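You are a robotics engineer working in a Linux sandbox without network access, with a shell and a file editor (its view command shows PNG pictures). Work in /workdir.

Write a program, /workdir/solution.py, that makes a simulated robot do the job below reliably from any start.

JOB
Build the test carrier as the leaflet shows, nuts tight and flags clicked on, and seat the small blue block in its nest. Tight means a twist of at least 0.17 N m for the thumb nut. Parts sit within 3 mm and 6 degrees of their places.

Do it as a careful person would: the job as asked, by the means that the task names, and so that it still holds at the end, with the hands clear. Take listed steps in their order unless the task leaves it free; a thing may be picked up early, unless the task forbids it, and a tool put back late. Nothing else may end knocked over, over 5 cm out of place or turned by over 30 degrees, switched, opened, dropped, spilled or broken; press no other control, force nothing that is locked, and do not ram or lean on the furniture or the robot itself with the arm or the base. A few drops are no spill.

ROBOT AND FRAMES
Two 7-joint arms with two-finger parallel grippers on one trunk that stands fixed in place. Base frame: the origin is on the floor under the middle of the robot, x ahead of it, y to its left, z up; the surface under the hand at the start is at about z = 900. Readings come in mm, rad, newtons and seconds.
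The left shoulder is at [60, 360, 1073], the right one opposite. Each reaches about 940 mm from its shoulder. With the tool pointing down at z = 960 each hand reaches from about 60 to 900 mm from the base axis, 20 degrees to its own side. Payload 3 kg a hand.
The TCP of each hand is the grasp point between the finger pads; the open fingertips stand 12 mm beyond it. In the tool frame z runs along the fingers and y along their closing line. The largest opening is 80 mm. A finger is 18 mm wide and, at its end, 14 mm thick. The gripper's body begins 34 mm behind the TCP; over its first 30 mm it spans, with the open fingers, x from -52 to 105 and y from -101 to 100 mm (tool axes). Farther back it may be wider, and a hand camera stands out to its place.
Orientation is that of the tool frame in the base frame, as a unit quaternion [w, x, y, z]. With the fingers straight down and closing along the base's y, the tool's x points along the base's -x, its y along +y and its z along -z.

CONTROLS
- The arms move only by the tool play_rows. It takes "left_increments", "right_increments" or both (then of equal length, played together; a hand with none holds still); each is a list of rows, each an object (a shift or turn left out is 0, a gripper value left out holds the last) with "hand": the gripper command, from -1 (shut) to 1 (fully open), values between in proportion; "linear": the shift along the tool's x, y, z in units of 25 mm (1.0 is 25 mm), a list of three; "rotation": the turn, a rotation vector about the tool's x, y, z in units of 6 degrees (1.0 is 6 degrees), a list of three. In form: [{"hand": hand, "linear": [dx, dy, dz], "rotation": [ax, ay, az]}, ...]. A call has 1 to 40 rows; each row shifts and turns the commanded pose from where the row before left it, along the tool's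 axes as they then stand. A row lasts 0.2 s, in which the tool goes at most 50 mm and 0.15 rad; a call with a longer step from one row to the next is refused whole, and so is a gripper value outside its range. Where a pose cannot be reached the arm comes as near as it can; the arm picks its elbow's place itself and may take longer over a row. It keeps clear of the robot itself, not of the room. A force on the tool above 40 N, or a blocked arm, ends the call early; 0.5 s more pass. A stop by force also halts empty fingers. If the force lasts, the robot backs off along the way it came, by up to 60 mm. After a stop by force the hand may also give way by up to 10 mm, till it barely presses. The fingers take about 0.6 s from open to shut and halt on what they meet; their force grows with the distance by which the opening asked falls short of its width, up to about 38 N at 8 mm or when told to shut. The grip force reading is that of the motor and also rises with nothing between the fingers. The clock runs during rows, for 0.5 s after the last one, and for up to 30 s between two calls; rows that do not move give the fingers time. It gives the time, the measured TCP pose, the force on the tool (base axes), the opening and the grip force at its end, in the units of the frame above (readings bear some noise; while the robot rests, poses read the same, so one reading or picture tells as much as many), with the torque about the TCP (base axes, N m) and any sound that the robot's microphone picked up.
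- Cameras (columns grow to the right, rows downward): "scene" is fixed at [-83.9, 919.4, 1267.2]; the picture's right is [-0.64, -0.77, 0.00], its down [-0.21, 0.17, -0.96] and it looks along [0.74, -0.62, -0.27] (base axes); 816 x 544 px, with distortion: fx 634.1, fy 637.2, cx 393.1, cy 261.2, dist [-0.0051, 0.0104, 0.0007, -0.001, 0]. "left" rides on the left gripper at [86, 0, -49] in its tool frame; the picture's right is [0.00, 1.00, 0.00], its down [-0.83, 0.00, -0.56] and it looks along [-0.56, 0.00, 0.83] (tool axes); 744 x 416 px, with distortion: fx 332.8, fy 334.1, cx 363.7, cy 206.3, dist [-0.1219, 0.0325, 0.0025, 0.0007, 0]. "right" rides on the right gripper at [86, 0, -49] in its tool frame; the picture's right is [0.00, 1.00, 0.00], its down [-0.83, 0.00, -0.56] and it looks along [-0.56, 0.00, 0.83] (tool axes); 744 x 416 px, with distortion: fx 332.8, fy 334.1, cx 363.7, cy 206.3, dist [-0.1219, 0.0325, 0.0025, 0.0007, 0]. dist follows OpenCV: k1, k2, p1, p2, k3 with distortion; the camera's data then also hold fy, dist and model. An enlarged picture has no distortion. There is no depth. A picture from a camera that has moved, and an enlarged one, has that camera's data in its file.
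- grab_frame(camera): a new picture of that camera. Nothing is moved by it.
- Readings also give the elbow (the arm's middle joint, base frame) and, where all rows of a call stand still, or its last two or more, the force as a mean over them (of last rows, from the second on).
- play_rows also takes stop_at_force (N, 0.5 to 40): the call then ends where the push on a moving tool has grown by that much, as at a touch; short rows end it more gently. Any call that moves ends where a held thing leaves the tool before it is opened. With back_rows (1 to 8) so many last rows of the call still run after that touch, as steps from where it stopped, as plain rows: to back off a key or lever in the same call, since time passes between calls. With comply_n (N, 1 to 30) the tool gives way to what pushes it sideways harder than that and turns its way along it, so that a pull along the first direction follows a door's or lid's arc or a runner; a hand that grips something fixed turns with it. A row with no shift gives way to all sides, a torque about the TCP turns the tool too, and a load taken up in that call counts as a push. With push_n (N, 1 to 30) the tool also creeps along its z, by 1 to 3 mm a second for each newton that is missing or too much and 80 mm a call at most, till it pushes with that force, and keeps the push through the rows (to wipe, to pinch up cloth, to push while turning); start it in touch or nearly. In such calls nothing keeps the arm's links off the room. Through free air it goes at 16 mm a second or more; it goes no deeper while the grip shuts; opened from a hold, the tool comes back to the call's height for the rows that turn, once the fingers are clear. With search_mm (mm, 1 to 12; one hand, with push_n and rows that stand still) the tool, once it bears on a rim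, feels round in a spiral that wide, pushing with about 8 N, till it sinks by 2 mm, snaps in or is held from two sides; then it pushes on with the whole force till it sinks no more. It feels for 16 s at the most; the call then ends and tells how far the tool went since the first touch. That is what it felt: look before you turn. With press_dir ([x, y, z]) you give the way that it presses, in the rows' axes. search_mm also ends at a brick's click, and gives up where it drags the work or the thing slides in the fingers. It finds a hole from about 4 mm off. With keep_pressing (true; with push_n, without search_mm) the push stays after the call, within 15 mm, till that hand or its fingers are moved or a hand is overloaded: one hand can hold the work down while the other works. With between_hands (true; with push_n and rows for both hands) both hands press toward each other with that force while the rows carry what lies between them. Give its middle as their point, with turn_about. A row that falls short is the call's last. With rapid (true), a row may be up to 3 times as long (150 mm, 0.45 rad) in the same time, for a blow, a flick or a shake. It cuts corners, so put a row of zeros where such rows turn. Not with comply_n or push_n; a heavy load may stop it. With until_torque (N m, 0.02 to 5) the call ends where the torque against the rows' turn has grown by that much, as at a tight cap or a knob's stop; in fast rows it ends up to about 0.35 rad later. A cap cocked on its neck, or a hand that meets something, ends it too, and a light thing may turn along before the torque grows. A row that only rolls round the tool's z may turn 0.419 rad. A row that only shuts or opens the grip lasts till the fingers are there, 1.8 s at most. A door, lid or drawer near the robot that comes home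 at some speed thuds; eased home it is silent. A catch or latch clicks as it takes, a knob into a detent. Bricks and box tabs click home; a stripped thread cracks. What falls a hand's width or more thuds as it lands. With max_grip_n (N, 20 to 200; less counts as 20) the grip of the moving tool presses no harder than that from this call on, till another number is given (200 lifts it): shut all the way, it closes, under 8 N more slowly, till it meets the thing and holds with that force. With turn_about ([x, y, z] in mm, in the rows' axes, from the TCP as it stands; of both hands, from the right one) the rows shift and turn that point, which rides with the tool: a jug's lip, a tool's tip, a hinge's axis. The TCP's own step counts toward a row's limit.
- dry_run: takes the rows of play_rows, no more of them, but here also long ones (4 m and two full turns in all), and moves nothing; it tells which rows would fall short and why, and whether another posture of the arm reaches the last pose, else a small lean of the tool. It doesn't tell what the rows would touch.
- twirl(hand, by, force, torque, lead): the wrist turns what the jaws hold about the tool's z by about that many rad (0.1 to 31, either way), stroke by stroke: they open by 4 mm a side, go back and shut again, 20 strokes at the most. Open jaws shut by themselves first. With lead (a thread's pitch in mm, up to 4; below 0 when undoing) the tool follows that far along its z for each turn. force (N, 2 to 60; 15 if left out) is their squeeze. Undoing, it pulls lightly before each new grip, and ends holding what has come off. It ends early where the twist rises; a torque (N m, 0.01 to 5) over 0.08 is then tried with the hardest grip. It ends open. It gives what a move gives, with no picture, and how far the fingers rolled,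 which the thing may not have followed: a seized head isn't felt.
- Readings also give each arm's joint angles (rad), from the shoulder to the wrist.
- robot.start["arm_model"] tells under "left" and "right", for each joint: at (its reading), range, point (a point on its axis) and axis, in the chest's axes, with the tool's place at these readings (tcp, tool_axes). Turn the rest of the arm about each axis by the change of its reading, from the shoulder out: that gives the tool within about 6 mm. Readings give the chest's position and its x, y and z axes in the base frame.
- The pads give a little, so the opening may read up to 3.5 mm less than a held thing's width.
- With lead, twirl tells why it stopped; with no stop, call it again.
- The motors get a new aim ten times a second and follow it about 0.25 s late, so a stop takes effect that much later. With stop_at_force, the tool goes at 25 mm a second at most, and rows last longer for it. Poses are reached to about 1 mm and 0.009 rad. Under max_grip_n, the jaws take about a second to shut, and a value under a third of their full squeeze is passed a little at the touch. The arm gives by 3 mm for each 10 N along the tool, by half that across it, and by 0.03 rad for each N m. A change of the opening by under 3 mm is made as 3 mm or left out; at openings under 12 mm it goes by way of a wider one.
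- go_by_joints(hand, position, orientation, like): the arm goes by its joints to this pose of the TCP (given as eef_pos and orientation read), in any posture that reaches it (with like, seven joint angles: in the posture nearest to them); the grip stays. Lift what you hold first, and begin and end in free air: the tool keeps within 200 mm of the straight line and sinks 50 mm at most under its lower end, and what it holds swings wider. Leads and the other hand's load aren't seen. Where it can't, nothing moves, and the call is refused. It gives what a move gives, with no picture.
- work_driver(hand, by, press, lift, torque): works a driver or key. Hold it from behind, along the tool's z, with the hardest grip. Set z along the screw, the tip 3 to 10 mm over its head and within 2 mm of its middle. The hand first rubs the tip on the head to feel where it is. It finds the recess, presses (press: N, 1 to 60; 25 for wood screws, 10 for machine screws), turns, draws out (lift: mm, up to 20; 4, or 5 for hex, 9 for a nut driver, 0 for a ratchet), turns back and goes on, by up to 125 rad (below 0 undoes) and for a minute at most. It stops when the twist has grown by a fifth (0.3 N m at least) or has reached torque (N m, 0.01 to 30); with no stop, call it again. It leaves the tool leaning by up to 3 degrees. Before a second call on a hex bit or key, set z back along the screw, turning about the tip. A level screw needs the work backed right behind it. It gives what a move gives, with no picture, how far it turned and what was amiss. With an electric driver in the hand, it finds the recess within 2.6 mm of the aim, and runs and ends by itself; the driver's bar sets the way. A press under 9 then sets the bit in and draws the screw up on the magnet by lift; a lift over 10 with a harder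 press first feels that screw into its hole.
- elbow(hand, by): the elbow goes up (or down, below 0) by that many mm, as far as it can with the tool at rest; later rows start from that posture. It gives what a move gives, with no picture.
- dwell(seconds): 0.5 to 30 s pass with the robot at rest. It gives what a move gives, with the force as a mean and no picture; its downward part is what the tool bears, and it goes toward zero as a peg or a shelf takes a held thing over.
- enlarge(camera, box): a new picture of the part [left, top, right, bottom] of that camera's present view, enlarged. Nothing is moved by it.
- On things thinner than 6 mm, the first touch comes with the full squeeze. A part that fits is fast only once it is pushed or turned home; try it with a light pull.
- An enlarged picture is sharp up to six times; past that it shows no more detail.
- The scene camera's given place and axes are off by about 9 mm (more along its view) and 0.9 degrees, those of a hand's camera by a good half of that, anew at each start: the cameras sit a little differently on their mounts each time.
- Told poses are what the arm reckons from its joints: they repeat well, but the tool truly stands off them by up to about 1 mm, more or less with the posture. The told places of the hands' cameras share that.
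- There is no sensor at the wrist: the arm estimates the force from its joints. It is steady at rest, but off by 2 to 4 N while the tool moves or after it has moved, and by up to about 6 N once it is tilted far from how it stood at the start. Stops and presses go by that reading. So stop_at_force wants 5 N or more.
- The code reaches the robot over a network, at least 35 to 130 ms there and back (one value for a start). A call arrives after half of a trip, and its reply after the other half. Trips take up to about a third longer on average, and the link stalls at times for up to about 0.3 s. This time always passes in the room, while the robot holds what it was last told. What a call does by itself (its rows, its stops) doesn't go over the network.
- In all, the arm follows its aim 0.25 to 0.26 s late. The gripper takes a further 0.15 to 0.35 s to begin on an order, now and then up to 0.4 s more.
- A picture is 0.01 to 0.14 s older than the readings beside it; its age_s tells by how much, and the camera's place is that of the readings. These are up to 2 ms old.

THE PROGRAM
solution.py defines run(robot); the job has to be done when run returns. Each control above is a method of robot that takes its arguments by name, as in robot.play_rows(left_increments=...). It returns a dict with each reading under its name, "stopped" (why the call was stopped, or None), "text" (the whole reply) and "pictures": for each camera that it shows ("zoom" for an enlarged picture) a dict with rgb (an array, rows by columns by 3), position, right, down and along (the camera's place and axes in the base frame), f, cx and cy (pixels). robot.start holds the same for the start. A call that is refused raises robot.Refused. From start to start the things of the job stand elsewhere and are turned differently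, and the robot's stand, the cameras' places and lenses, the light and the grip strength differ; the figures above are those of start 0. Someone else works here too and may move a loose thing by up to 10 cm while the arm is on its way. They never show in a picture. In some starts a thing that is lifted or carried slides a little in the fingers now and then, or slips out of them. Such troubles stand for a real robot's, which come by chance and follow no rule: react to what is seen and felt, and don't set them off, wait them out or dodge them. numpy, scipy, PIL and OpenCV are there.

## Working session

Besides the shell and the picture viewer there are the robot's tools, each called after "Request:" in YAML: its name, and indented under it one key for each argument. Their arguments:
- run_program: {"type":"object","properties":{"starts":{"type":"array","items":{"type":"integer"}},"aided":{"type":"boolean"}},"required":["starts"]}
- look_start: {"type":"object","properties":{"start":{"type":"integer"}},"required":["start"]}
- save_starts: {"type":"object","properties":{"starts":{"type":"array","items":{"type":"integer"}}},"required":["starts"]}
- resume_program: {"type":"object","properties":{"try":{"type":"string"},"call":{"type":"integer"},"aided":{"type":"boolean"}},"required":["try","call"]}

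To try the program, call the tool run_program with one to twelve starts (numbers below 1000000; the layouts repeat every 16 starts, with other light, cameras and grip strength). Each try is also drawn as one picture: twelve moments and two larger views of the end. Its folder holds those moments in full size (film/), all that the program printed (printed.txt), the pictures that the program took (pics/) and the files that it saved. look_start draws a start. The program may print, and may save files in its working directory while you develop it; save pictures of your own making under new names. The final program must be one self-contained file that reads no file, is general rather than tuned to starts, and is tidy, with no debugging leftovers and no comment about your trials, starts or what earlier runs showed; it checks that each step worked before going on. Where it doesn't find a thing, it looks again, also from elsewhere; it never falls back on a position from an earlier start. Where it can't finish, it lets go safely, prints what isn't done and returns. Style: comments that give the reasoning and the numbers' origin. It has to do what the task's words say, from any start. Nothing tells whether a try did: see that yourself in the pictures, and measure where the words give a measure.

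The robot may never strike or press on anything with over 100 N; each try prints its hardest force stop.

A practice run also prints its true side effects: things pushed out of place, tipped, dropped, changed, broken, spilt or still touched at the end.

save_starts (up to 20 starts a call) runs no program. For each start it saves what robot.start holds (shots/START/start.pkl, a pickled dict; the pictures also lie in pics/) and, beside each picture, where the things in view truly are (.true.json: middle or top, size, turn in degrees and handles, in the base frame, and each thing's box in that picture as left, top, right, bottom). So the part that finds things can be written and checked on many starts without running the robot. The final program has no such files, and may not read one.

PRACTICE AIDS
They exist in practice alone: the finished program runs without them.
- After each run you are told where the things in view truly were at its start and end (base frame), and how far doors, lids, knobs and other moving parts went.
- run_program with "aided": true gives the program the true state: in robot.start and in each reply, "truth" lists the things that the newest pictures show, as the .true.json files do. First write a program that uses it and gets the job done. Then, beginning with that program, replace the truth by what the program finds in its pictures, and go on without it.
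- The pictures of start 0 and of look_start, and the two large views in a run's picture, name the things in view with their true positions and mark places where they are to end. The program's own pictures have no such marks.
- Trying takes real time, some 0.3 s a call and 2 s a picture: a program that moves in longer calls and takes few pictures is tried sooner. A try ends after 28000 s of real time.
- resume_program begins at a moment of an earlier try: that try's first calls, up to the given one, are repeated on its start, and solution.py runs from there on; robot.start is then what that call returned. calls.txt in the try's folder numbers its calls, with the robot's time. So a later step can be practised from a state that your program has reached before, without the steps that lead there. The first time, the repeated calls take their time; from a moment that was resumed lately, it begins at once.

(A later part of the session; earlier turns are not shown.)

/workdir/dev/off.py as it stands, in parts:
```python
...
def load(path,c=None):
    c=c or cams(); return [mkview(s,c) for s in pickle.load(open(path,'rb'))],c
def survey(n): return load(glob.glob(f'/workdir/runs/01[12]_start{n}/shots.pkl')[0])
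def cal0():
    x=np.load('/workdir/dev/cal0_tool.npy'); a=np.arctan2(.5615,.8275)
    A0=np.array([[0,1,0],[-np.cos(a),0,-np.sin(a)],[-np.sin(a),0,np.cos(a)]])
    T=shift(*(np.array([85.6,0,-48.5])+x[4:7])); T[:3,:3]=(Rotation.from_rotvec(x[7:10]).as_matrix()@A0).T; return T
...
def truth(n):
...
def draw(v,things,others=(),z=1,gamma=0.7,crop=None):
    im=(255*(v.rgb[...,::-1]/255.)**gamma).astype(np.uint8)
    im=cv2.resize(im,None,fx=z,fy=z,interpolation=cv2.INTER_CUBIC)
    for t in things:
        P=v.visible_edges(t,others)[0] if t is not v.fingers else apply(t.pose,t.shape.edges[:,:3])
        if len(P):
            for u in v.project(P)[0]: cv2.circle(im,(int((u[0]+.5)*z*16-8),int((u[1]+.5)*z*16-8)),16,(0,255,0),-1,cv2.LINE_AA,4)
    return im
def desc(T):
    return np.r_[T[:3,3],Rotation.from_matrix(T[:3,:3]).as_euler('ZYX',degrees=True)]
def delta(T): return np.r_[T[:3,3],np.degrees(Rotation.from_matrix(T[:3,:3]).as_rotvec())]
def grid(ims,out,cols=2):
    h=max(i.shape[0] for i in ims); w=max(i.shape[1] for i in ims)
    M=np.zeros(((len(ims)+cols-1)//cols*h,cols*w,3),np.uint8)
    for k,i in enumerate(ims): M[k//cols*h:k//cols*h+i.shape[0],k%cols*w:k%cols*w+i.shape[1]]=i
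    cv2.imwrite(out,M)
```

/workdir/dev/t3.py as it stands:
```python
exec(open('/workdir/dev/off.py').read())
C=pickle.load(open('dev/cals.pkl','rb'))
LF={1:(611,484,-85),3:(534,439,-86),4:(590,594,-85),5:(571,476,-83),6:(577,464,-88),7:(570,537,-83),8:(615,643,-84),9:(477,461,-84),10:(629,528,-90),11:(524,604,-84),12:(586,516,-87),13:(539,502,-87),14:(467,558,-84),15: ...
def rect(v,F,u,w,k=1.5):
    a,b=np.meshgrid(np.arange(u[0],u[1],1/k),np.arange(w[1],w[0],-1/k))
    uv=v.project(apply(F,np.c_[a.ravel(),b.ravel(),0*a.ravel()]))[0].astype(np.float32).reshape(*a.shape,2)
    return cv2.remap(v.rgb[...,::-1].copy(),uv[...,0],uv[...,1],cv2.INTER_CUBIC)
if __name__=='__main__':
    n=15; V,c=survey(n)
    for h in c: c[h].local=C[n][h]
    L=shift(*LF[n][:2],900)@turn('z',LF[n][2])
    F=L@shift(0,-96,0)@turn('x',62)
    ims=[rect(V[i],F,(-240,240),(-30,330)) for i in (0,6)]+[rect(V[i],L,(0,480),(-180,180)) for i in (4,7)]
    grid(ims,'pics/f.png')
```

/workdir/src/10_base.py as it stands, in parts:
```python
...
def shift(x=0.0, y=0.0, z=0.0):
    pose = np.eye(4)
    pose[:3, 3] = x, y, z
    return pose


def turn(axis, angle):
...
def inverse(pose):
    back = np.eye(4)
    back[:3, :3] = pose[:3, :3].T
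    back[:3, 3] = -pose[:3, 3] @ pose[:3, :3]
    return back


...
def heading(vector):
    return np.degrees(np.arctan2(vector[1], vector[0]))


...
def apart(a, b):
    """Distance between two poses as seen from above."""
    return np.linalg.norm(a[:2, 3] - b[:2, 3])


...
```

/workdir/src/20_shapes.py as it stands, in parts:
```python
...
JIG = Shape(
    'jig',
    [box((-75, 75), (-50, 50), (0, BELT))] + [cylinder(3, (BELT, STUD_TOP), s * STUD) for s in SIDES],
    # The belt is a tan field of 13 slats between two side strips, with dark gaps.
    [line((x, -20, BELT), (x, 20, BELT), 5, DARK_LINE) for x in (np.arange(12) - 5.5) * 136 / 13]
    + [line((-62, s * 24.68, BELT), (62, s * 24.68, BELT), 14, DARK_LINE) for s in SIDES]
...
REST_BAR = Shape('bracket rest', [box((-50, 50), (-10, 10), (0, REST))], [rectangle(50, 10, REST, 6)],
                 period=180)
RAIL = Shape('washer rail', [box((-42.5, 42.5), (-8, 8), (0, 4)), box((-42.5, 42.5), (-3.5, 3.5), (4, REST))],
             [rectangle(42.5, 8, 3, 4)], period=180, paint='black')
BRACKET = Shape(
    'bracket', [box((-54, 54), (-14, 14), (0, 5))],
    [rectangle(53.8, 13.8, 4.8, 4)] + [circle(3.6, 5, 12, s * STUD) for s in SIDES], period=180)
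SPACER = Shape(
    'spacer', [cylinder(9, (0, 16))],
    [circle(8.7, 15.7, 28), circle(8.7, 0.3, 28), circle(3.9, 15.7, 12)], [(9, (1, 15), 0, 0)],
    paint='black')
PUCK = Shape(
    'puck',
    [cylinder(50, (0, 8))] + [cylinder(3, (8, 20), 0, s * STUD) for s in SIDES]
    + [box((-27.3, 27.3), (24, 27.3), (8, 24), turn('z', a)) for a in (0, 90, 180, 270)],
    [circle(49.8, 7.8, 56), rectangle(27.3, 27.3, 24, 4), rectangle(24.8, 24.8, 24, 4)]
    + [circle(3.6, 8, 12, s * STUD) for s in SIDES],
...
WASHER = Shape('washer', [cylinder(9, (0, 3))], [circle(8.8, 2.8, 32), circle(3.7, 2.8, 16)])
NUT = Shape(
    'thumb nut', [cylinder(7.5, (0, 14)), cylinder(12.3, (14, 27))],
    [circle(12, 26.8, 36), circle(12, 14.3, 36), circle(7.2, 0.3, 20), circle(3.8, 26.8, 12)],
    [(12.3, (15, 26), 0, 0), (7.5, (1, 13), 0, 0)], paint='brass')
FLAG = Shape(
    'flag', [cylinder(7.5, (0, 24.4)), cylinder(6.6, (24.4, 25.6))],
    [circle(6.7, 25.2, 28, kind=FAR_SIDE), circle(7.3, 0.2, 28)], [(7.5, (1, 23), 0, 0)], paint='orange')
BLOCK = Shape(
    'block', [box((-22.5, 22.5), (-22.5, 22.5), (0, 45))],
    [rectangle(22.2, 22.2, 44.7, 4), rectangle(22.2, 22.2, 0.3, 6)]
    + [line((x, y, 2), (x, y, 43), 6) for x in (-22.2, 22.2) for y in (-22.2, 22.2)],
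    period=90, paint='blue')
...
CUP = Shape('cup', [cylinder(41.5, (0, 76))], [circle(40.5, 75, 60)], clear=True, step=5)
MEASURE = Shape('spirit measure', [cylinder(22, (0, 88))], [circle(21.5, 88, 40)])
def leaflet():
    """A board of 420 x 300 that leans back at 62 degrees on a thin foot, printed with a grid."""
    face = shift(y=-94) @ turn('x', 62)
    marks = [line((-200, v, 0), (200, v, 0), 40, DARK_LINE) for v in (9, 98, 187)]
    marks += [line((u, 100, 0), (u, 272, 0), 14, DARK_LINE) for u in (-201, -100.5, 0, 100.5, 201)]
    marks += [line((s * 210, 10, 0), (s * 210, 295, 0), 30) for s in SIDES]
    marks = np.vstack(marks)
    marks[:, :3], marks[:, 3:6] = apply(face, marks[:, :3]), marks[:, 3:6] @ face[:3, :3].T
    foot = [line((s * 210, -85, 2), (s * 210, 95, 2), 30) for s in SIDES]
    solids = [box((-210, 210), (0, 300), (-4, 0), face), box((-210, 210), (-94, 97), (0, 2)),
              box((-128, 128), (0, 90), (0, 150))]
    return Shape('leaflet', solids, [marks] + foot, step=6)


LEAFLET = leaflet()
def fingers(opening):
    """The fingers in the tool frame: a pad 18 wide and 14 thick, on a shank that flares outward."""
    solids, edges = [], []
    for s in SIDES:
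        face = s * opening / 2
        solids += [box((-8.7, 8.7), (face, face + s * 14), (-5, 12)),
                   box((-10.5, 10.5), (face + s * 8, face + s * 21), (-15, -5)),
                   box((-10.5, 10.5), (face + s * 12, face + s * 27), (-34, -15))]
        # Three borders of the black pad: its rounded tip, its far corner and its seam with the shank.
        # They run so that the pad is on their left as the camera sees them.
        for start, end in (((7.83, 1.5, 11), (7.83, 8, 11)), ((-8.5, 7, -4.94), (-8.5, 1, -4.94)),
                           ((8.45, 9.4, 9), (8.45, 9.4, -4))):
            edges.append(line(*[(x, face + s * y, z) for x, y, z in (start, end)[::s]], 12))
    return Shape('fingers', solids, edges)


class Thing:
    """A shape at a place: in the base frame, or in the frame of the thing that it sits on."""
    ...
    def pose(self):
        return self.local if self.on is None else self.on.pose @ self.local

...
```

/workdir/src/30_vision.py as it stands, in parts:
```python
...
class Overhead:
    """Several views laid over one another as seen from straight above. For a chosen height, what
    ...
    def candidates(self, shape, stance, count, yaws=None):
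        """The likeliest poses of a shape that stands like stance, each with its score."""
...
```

```bash
cd /workdir; sed -i 's/for v in (9, 98, 187)\]/for v in (8.5, 97.2, 185.5)]/' src/20_shapes.py; cat > dev/t6.py <<'E'
exec(open('/workdir/dev/t3.py').read().split("if __name__")[0])
CUP1={0:(800,370),1:(800,220),2:(700,220),3:(700,170),4:(750,320),5:(750,220),6:(750,220),7:(750,270),8:(800,370),9:(650,170),10:(800,270),11:(700,320),12:(750,220),13:(700,220),14:(650,320),15:(800,170)}
LF.update({0:(630,653,-86.5),2:(540,501,-85.5)})
def world(n):
    T=truth(n); x,y=CUP1[n]
    T+=[Thing(CUP,shift(x,y,900)),Thing(CUP,shift(x+10,y-120,900)),Thing(MEASURE,shift(x+10,y+110,900))]
    w=[t.pose for t in T if t.shape is WASHER]
    T.append(Thing(RAIL,shift(*(w[0][:2,3]+w[1][:2,3])/2,900)@turn('z',heading(w[0][:2,3]-w[1][:2,3]))))
    T.append(Thing(REST_BAR,[t.pose for t in T if t.shape is BRACKET][0]@shift(z=-13)))
    T.append(Thing(LEAFLET,shift(*LF[n][:2],900)@turn('z',LF[n][2])))
    return T
if __name__=='__main__':
  st={}
  for n in range(16):
    V,c=survey(n); V=V[:8]; T=world(n)
    for h in c: c[h].local=C[n][h]
    t0=time.time()
    O=Overhead(V,(300,1050),(-450,550),[T[-1]])
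    for s in (JIG,CUP,MEASURE,RAIL,BRACKET,PUCK,BLOCK,NUT,FLAG,SPACER,WASHER):
        tr=[t for t in T if t.shape is s]; good=[];bad=[]
        for P,sc in O.candidates(s,shift(z=tr[0].pose[2,3]),len(tr)+4):
            t=Thing(s,P); q=fit([(v,t) for v in V],{t:(4,4,0,0,0,4 if s.period else 0)},(4,2.5,1.5),[T[-1]]) or 0
            d=min(apart(t.pose,u.pose) for u in tr)
            if d<5: good.append((sc,q,d,n))
            elif d>s.radius: bad.append((sc,q,n,min(T,key=lambda u:apart(t.pose,u.pose)).shape.name if min(apart(t.pose,u.pose) for u in T)<45 else str(desc(t.pose)[:2].round())))
        if len(good)<len(tr): print('MISSED',n,s.name)
        g,b=st.setdefault(s.name,([],[])); g+=good; b+=bad
    print(n,round(time.time()-t0,1),end='; ')
  print()
  for k,(g,b) in st.items():
    g=np.array(g); print(k,'score %.2f..%.2f match %.2f..%.2f sum min %.2f (start %d) err max %.1f'%(g[:,0].min(),g[:,0].max(),g[:,1].min(),g[:,1].max(),g[:,:2].sum(1).min(),g[g[:,:2].sum(1).argmin(),3],g[:,2].max()))
    print('    ',[('%.2f %.2f'%x[:2],*x[2:]) for x in sorted(b,key=lambda x:-x[0]-x[1])[:4]])
E
python3 dev/t6.py
```

```text
MISSED 0 washer rail
0 10.9; 1 10.7; MISSED 2 washer rail
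2 11.1; 3 11.1; 4 11.3; 5 11.1; MISSED 6 washer rail
6 10.6; MISSED 7 washer rail
7 10.7; MISSED 8 washer rail
8 10.9; MISSED 9 washer rail
9 10.8; MISSED 10 washer rail
10 11.1; MISSED 11 washer rail
11 11.5; MISSED 12 washer rail
12 12.3; MISSED 13 washer rail
13 11.4; MISSED 14 jig
MISSED 14 washer rail
MISSED 14 puck
MISSED 14 thumb nut
MISSED 14 flag
MISSED 14 washer
14 11.7; 15 11.6; 
jig score 0.75..0.83 match 0.91..1.00 sum min 1.72 (start 3) err max 2.4
     [('0.35 0.34', 10, '[499. 485.]'), ('0.34 0.32', 10, '[499. 472.]'), ('0.33 0.32', 10, '[500. 464.]'), ('0.28 0.37', 14, '[ 696. -434.]')]
cup score 0.53..0.75 match 0.65..0.94 sum min 1.18 (start 14) err max 4.5
     [('0.37 0.84', 9, '[1041. -399.]'), ('0.42 0.56', 2, '[ 952. -435.]'), ('0.51 0.46', 5, '[1009. -331.]'), ('0.42 0.52', 12, '[ 984. -429.]')]
spirit measure score 0.80..0.90 match 0.73..0.93 sum min 1.59 (start 3) err max 3.8
     [('0.43 0.80', 6, '[962. 524.]'), ('0.48 0.70', 9, '[890. 492.]'), ('0.46 0.70', 13, '[926. 525.]'), ('0.37 0.75', 2, '[932. 532.]')]
washer rail score 0.54..0.63 match 0.80..0.88 sum min 1.35 (start 1) err max 1.8
     [('0.61 0.88', 1, '[688.  80.]'), ('0.61 0.84', 1, '[688.  16.]'), ('0.58 0.82', 10, '[725. 103.]'), ('0.54 0.85', 11, '[494. 207.]')]
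bracket score 0.60..0.76 match 0.73..0.91 sum min 1.35 (start 9) err max 2.5
     [('0.49 0.65', 9, '[723. 498.]'), ('0.40 0.70', 1, 'jig'), ('0.49 0.60', 9, '[723. 486.]'), ('0.40 0.68', 1, 'jig')]
puck score 0.62..0.70 match 0.64..0.85 sum min 1.26 (start 4) err max 2.3
     [('0.51 0.63', 11, 'jig'), ('0.48 0.64', 0, 'jig'), ('0.52 0.61', 13, 'jig'), ('0.50 0.61', 13, 'jig')]
block score 0.65..0.81 match 0.57..0.81 sum min 1.22 (start 14) err max 3.3
     [('0.18 0.59', 11, 'jig'), ('0.20 0.56', 9, 'jig'), ('0.17 0.60', 5, 'jig'), ('0.18 0.59', 11, 'jig')]
thumb nut score 0.73..0.89 match 0.66..0.93 sum min 1.39 (start 14) err max 3.1
     [('0.41 0.50', 8, '[1039.  370.]'), ('0.44 0.45', 5, '[994. 233.]'), ('0.32 0.54', 15, '[870. 426.]'), ('0.41 0.44', 0, '[1035.  374.]')]
flag score 0.66..0.81 match 0.58..1.00 sum min 1.24 (start 14) err max 4.3
     [('0.27 0.62', 9, 'thumb nut'), ('0.21 0.67', 8, 'spacer'), ('0.21 0.66', 6, 'spacer'), ('0.17 0.66', 3, 'spacer')]
spacer score 0.62..0.86 match 0.52..0.92 sum min 1.14 (start 14) err max 3.4
     [('0.53 0.57', 13, 'washer'), ('0.51 0.58', 5, 'washer'), ('0.52 0.54', 11, 'washer'), ('0.50 0.55', 15, '[792. 391.]')]
washer score 0.53..0.80 match 0.74..0.98 sum min 1.27 (start 2) err max 2.5
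     [('0.77 0.89', 15, 'spacer'), ('0.78 0.85', 4, 'spacer'), ('0.76 0.87', 0, 'spacer'), ('0.74 0.88', 13, 'spacer')]
```

```bash
cd /workdir; ls src
cat > dev/t7.py <<'E'
exec(open('/workdir/dev/off.py').read())
V,c=load('runs/004_start0/shots.pkl'); cam=c['left']
fv=V[34]
for v in V[:14]:
    if v.tag!='jig': continue
    cam.local=cal0()
    j=Thing(JIG,shift(684,220,900)@turn('z',-76))
    q0=fit([(v,j)],{j:(3,3,1,0,0,2)},(3,2,1)); d0=desc(j.pose)
    q=fit([(v,j),(fv,fv.fingers)],{j:(3,3,2,0,0,2),cam:(2,2,2,.6,.6,.6)},(2,1,1))
    print(desc(v.tool).round(),round(v.lens[0,0]),'%.2f %.2f'%(q0,q),d0[:4],desc(j.pose)[:4],delta(inverse(cal0())@cam.local))
print('in hand')
V,c=load('runs/005_start0/shots.pkl',c); cam.local=cal0()
fit([(fv,fv.fingers)],{cam:(2,2,2,.0,.0,.0)},(2,1,.6)); print(delta(inverse(cal0())@cam.local))
ims=[]
for i,v in enumerate(V):
    if i<3: continue
    s,x,z={1:(SPACER,0,20),2:(SPACER,0,20),3:(PUCK,16,25),4:(WASHER,0,9),5:(WASHER,0,9),6:(NUT,0,28)}[i//3]
    tool=Thing(None,v.tool); t=Thing(s,shift(x,0,z)@turn('y',180),tool)
    if s is PUCK:
        best=max((fit([(v,Thing(s,shift(k,0,z)@turn('y',180),tool))],{tool:(0,)*6},(1,)),k) for k in (16,-16)); t.local=shift(best[1],0,z)@turn('y',180)
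    q=fit([(v,t)],{t:(1.5,.3,2,1,4,1 if s.period else 0)},(2.5,1.5,1,.6))
    print(i,v.tag,s.name,'%.2f'%q,delta(t.local@turn('y',180)))
    if i in (4,10,13,19): ims.append(draw(v,[t]))
grid(ims,'pics/f.png')
E
python3 dev/t7.py
```

```text
10_base.py
20_shapes.py
30_vision.py
[ 746.  235. 1046. -166.  -20. -180.] 333 1.00 1.00 [683.92 220.07 899.62 -75.98] [684.41 220.46 898.9  -75.59] [-0.11  0.75  0.91  0.11  0.19 -0.36]
[ 746.  235. 1046. -166.  -20. -180.] 625 1.00 1.00 [684.07 220.22 899.56 -75.98] [684.59 220.55 898.82 -75.6 ] [-0.08  0.75  0.93  0.1   0.16 -0.35]
[ 668.  201. 1039. -130.   -0. -180.] 333 1.00 1.00 [684.36 219.96 899.68 -76.1 ] [684.58 221.34 899.27 -75.64] [-0.32  0.45  1.1  -0.09  0.29 -0.39]
[ 668.  201. 1039. -130.   -0. -180.] 665 0.99 0.99 [684.26 220.09 899.85 -76.07] [684.49 221.31 899.35 -75.62] [-0.27  0.56  1.03 -0.02  0.24 -0.38]
[ 631.  220. 1039. -180.   10.  180.] 333 1.00 1.00 [683.89 219.94 899.88 -76.04] [684.94 220.88 899.59 -75.48] [-0.42  0.6   0.96  0.01  0.36 -0.41]
[ 631.  220. 1039. -180.   10.  180.] 702 1.00 1.00 [684.05 220.09 899.95 -76.03] [684.92 221.09 899.53 -75.46] [-0.44  0.74  0.83  0.11  0.38 -0.42]
[ 668.  239. 1038.  130.   -0. -180.] 333 0.99 0.99 [683.63 220.36 899.7  -76.04] [684.96 220.   899.28 -75.52] [-0.35  0.48  1.06 -0.07  0.32 -0.4 ]
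[ 668.  239. 1038.  130.   -0. -180.] 661 1.00 1.00 [683.81 220.38 899.79 -75.99] [685.13 220.14 899.3  -75.46] [-0.39  0.56  0.99 -0.01  0.35 -0.42]
[ 683.  216. 1055.   80.   -0.  180.] 333 1.00 1.00 [684.46 220.01 899.77 -76.03] [684.62 219.15 899.17 -75.6 ] [-0.13  0.77  0.92  0.11  0.18 -0.36]
[ 683.  216. 1055.   80.   -0.  180.] 646 1.00 1.00 [684.59 219.86 899.87 -76.03] [684.52 219.01 899.12 -75.64] [-0.02  0.88  1.04  0.16  0.09 -0.36]
[ 668.  216. 1053.   14.   -5. -180.] 333 1.00 1.00 [684.09 220.15 899.58 -75.93] [682.68 219.63 898.83 -75.52] [-0.07  0.41  1.35 -0.15  0.13 -0.36]
[ 668.  216. 1053.   14.   -5. -180.] 640 1.00 1.00 [684.02 219.95 899.67 -75.94] [683.23 219.44 899.05 -75.53] [-0.13  0.68  0.98  0.05  0.19 -0.36]
in hand
[ 0.03  1.08  1.64  0.   -0.   -0.  ]
3 held spacer 1.00 [-0.84  0.12 19.96 -0.02  0.73 -0.  ]
4 over spacer 0.98 [-0.9   0.1  20.01  0.03  0.72 -0.  ]
5 in spacer 0.98 [-0.84  0.07 20.   -0.01  1.15 -0.  ]
6 held spacer 1.00 [-0.11  0.1  20.13 -0.03  0.78 -0.  ]
7 over spacer 1.00 [-0.11  0.1  20.12  0.03  0.84 -0.  ]
8 in spacer 0.93 [-0.12  0.08 20.2   0.02  1.04  0.  ]
9 held puck 0.96 [14.04 -0.01 25.12 -0.08 -0.25 -0.65]
10 over puck 0.95 [14.06 -0.05 25.11  0.01 -0.26 -0.55]
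11 in puck 0.95 [13.91 -0.04 25.21  0.01 -0.48 -0.54]
12 held washer 0.95 [-0.38 -0.09  8.59 -0.29  1.33 -0.  ]
13 over washer 1.00 [-0.43 -0.08  8.61 -0.36  1.29 -0.  ]
14 in washer 0.97 [-0.11  0.15  8.55 -0.05  1.76 -0.  ]
15 held washer 0.97 [0.08 0.13 9.21 0.37 1.18 0.  ]
16 over washer 0.97 [ 0.04 -0.02  9.24  0.3   1.18  0.  ]
17 in washer 0.58 [ 0.24 -0.03  9.41  0.16 -0.72  0.  ]
18 held thumb nut 0.89 [-0.69  0.17 28.69 -0.16 -0.15  0.  ]
19 over thumb nut 0.90 [-0.63  0.06 28.72  0.14  0.47 -0.  ]
20 in thumb nut 0.90 [-0.64  0.08 28.66  0.09  0.32 -0.  ]
```

View /workdir/pics/f.png

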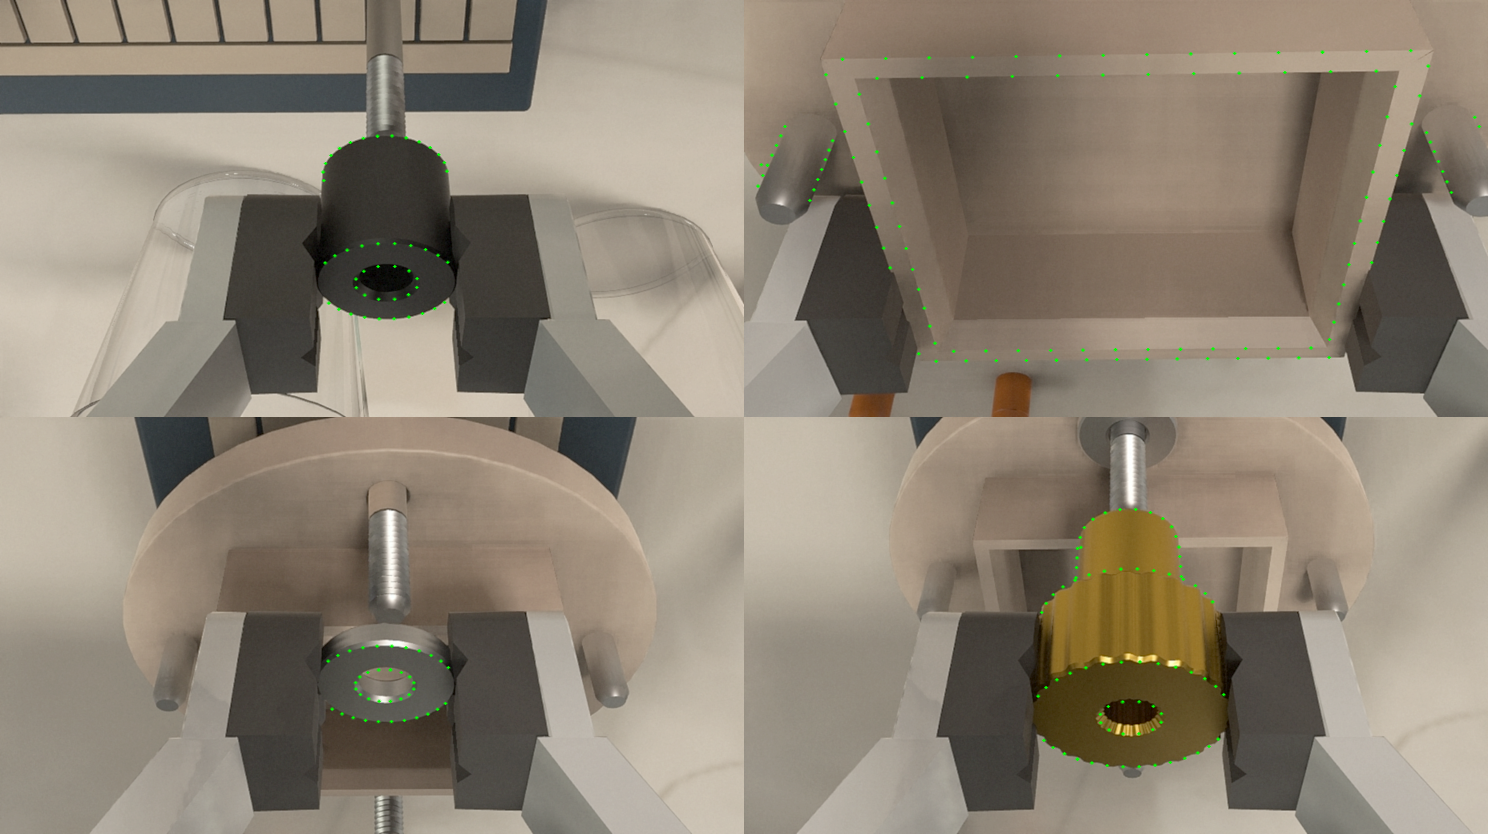

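```bash
cd /workdir; python3 - <<'E'
s=open('src/20_shapes.py').read()
s=s.replace("((7.83, 1.5, 11), (7.83, 8, 11))","((7.83, 1.5, 11 - s / 10), (7.83, 8, 11 - s / 10))")
open('src/20_shapes.py','w').write(s)
s=open('dev/t7.py').read()
s=s.replace("fv=V[34]","V2,_=load('runs/012_start0/shots.pkl',c); fv=V2[8]")
open('dev/t7.py','w').write(s)
E
python3 dev/t7.py
```

```text
[ 746.  235. 1046. -166.  -20. -180.] 333 1.00 1.00 [683.92 220.07 899.62 -75.98] [684.   219.99 899.55 -75.92] [ 0.01  0.11  0.08  0.02 -0.01 -0.07]
[ 746.  235. 1046. -166.  -20. -180.] 625 1.00 1.00 [684.07 220.22 899.56 -75.98] [684.11 220.15 899.52 -75.91] [-0.02  0.14  0.07  0.04  0.   -0.07]
[ 668.  201. 1039. -130.   -0. -180.] 333 1.00 1.00 [684.36 219.96 899.68 -76.1 ] [684.53 220.16 899.7  -76.04] [-0.03 -0.05  0.17 -0.08  0.01 -0.07]
[ 668.  201. 1039. -130.   -0. -180.] 665 0.99 1.00 [684.26 220.09 899.85 -76.07] [684.39 220.19 899.81 -76.  ] [-0.    0.06  0.12 -0.02 -0.01 -0.07]
[ 631.  220. 1039. -180.   10.  180.] 333 1.00 1.00 [683.89 219.94 899.88 -76.04] [684.01 219.91 899.86 -75.96] [-0.01  0.09  0.1   0.   -0.   -0.07]
[ 631.  220. 1039. -180.   10.  180.] 702 1.00 1.00 [684.05 220.09 899.95 -76.03] [684.04 220.12 899.79 -75.93] [-0.09  0.25  0.02  0.1   0.03 -0.08]
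[ 668.  239. 1038.  130.   -0. -180.] 333 0.99 1.00 [683.63 220.36 899.7  -76.04] [683.72 220.23 899.7  -75.96] [-0.04  0.03  0.13 -0.03  0.01 -0.08]
[ 668.  239. 1038.  130.   -0. -180.] 661 1.00 1.00 [683.81 220.38 899.79 -75.99] [683.91 220.35 899.7  -75.88] [-0.17  0.12  0.08  0.03  0.06 -0.1 ]
[ 683.  216. 1055.   80.   -0.  180.] 333 1.00 1.00 [684.46 220.01 899.77 -76.03] [684.31 220.07 899.66 -76.03] [ 0.21  0.21  0.03  0.08 -0.1  -0.03]
[ 683.  216. 1055.   80.   -0.  180.] 646 1.00 1.00 [684.59 219.86 899.87 -76.03] [684.43 220.07 899.71 -76.05] [ 0.29  0.32 -0.03  0.15 -0.13 -0.02]
[ 668.  216. 1053.   14.   -5. -180.] 333 1.00 1.00 [684.09 220.15 899.58 -75.93] [683.6  220.18 899.5  -75.92] [ 0.19 -0.19  0.24 -0.16 -0.09 -0.03]
[ 668.  216. 1053.   14.   -5. -180.] 640 1.00 1.00 [684.02 219.95 899.67 -75.94] [683.97 220.05 899.61 -75.9 ] [ 0.08  0.15  0.06  0.04 -0.04 -0.05]
in hand
[ 0.06  0.08  0.11  0.   -0.   -0.  ]
3 held spacer 1.00 [ 0.54  0.16 19.45  0.01  0.63 -0.  ]
4 over spacer 0.98 [ 0.49  0.14 19.48  0.08  0.61 -0.  ]
5 in spacer 0.98 [ 0.48  0.09 19.52  0.04  1.03 -0.  ]
6 held spacer 1.00 [ 1.29  0.14 19.6   0.01  0.68 -0.  ]
7 over spacer 1.00 [ 1.28  0.14 19.6   0.08  0.76  0.  ]
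8 in spacer 0.94 [ 1.28  0.13 19.68  0.02  1.01  0.  ]
9 held puck 0.98 [15.67  0.05 24.45 -0.08 -0.28 -0.66]
10 over puck 0.94 [15.67  0.02 24.44  0.01 -0.29 -0.56]
11 in puck 0.96 [15.51  0.02 24.55  0.03 -0.52 -0.51]
12 held washer 0.95 [-0.31  0.07  8.85 -0.32  0.73 -0.  ]
13 over washer 1.00 [-0.08 -0.03  8.67 -0.36  0.68 -0.  ]
14 in washer 0.97 [-0.18 -0.03  8.71 -0.3   0.48  0.  ]
15 held washer 0.94 [0.13 0.06 9.48 0.43 0.54 0.  ]
16 over washer 1.00 [0.23 0.03 9.42 0.38 0.56 0.  ]
17 in washer 0.58 [ 0.37 -0.01  9.58  0.15 -1.27  0.  ]
18 held thumb nut 0.91 [ 0.83  0.21 28.1  -0.14 -0.15  0.  ]
19 over thumb nut 0.92 [ 0.76  0.1  28.18  0.21  0.4  -0.  ]
20 in thumb nut 0.93 [ 0.73  0.11 28.14  0.13  0.28 -0.  ]
```

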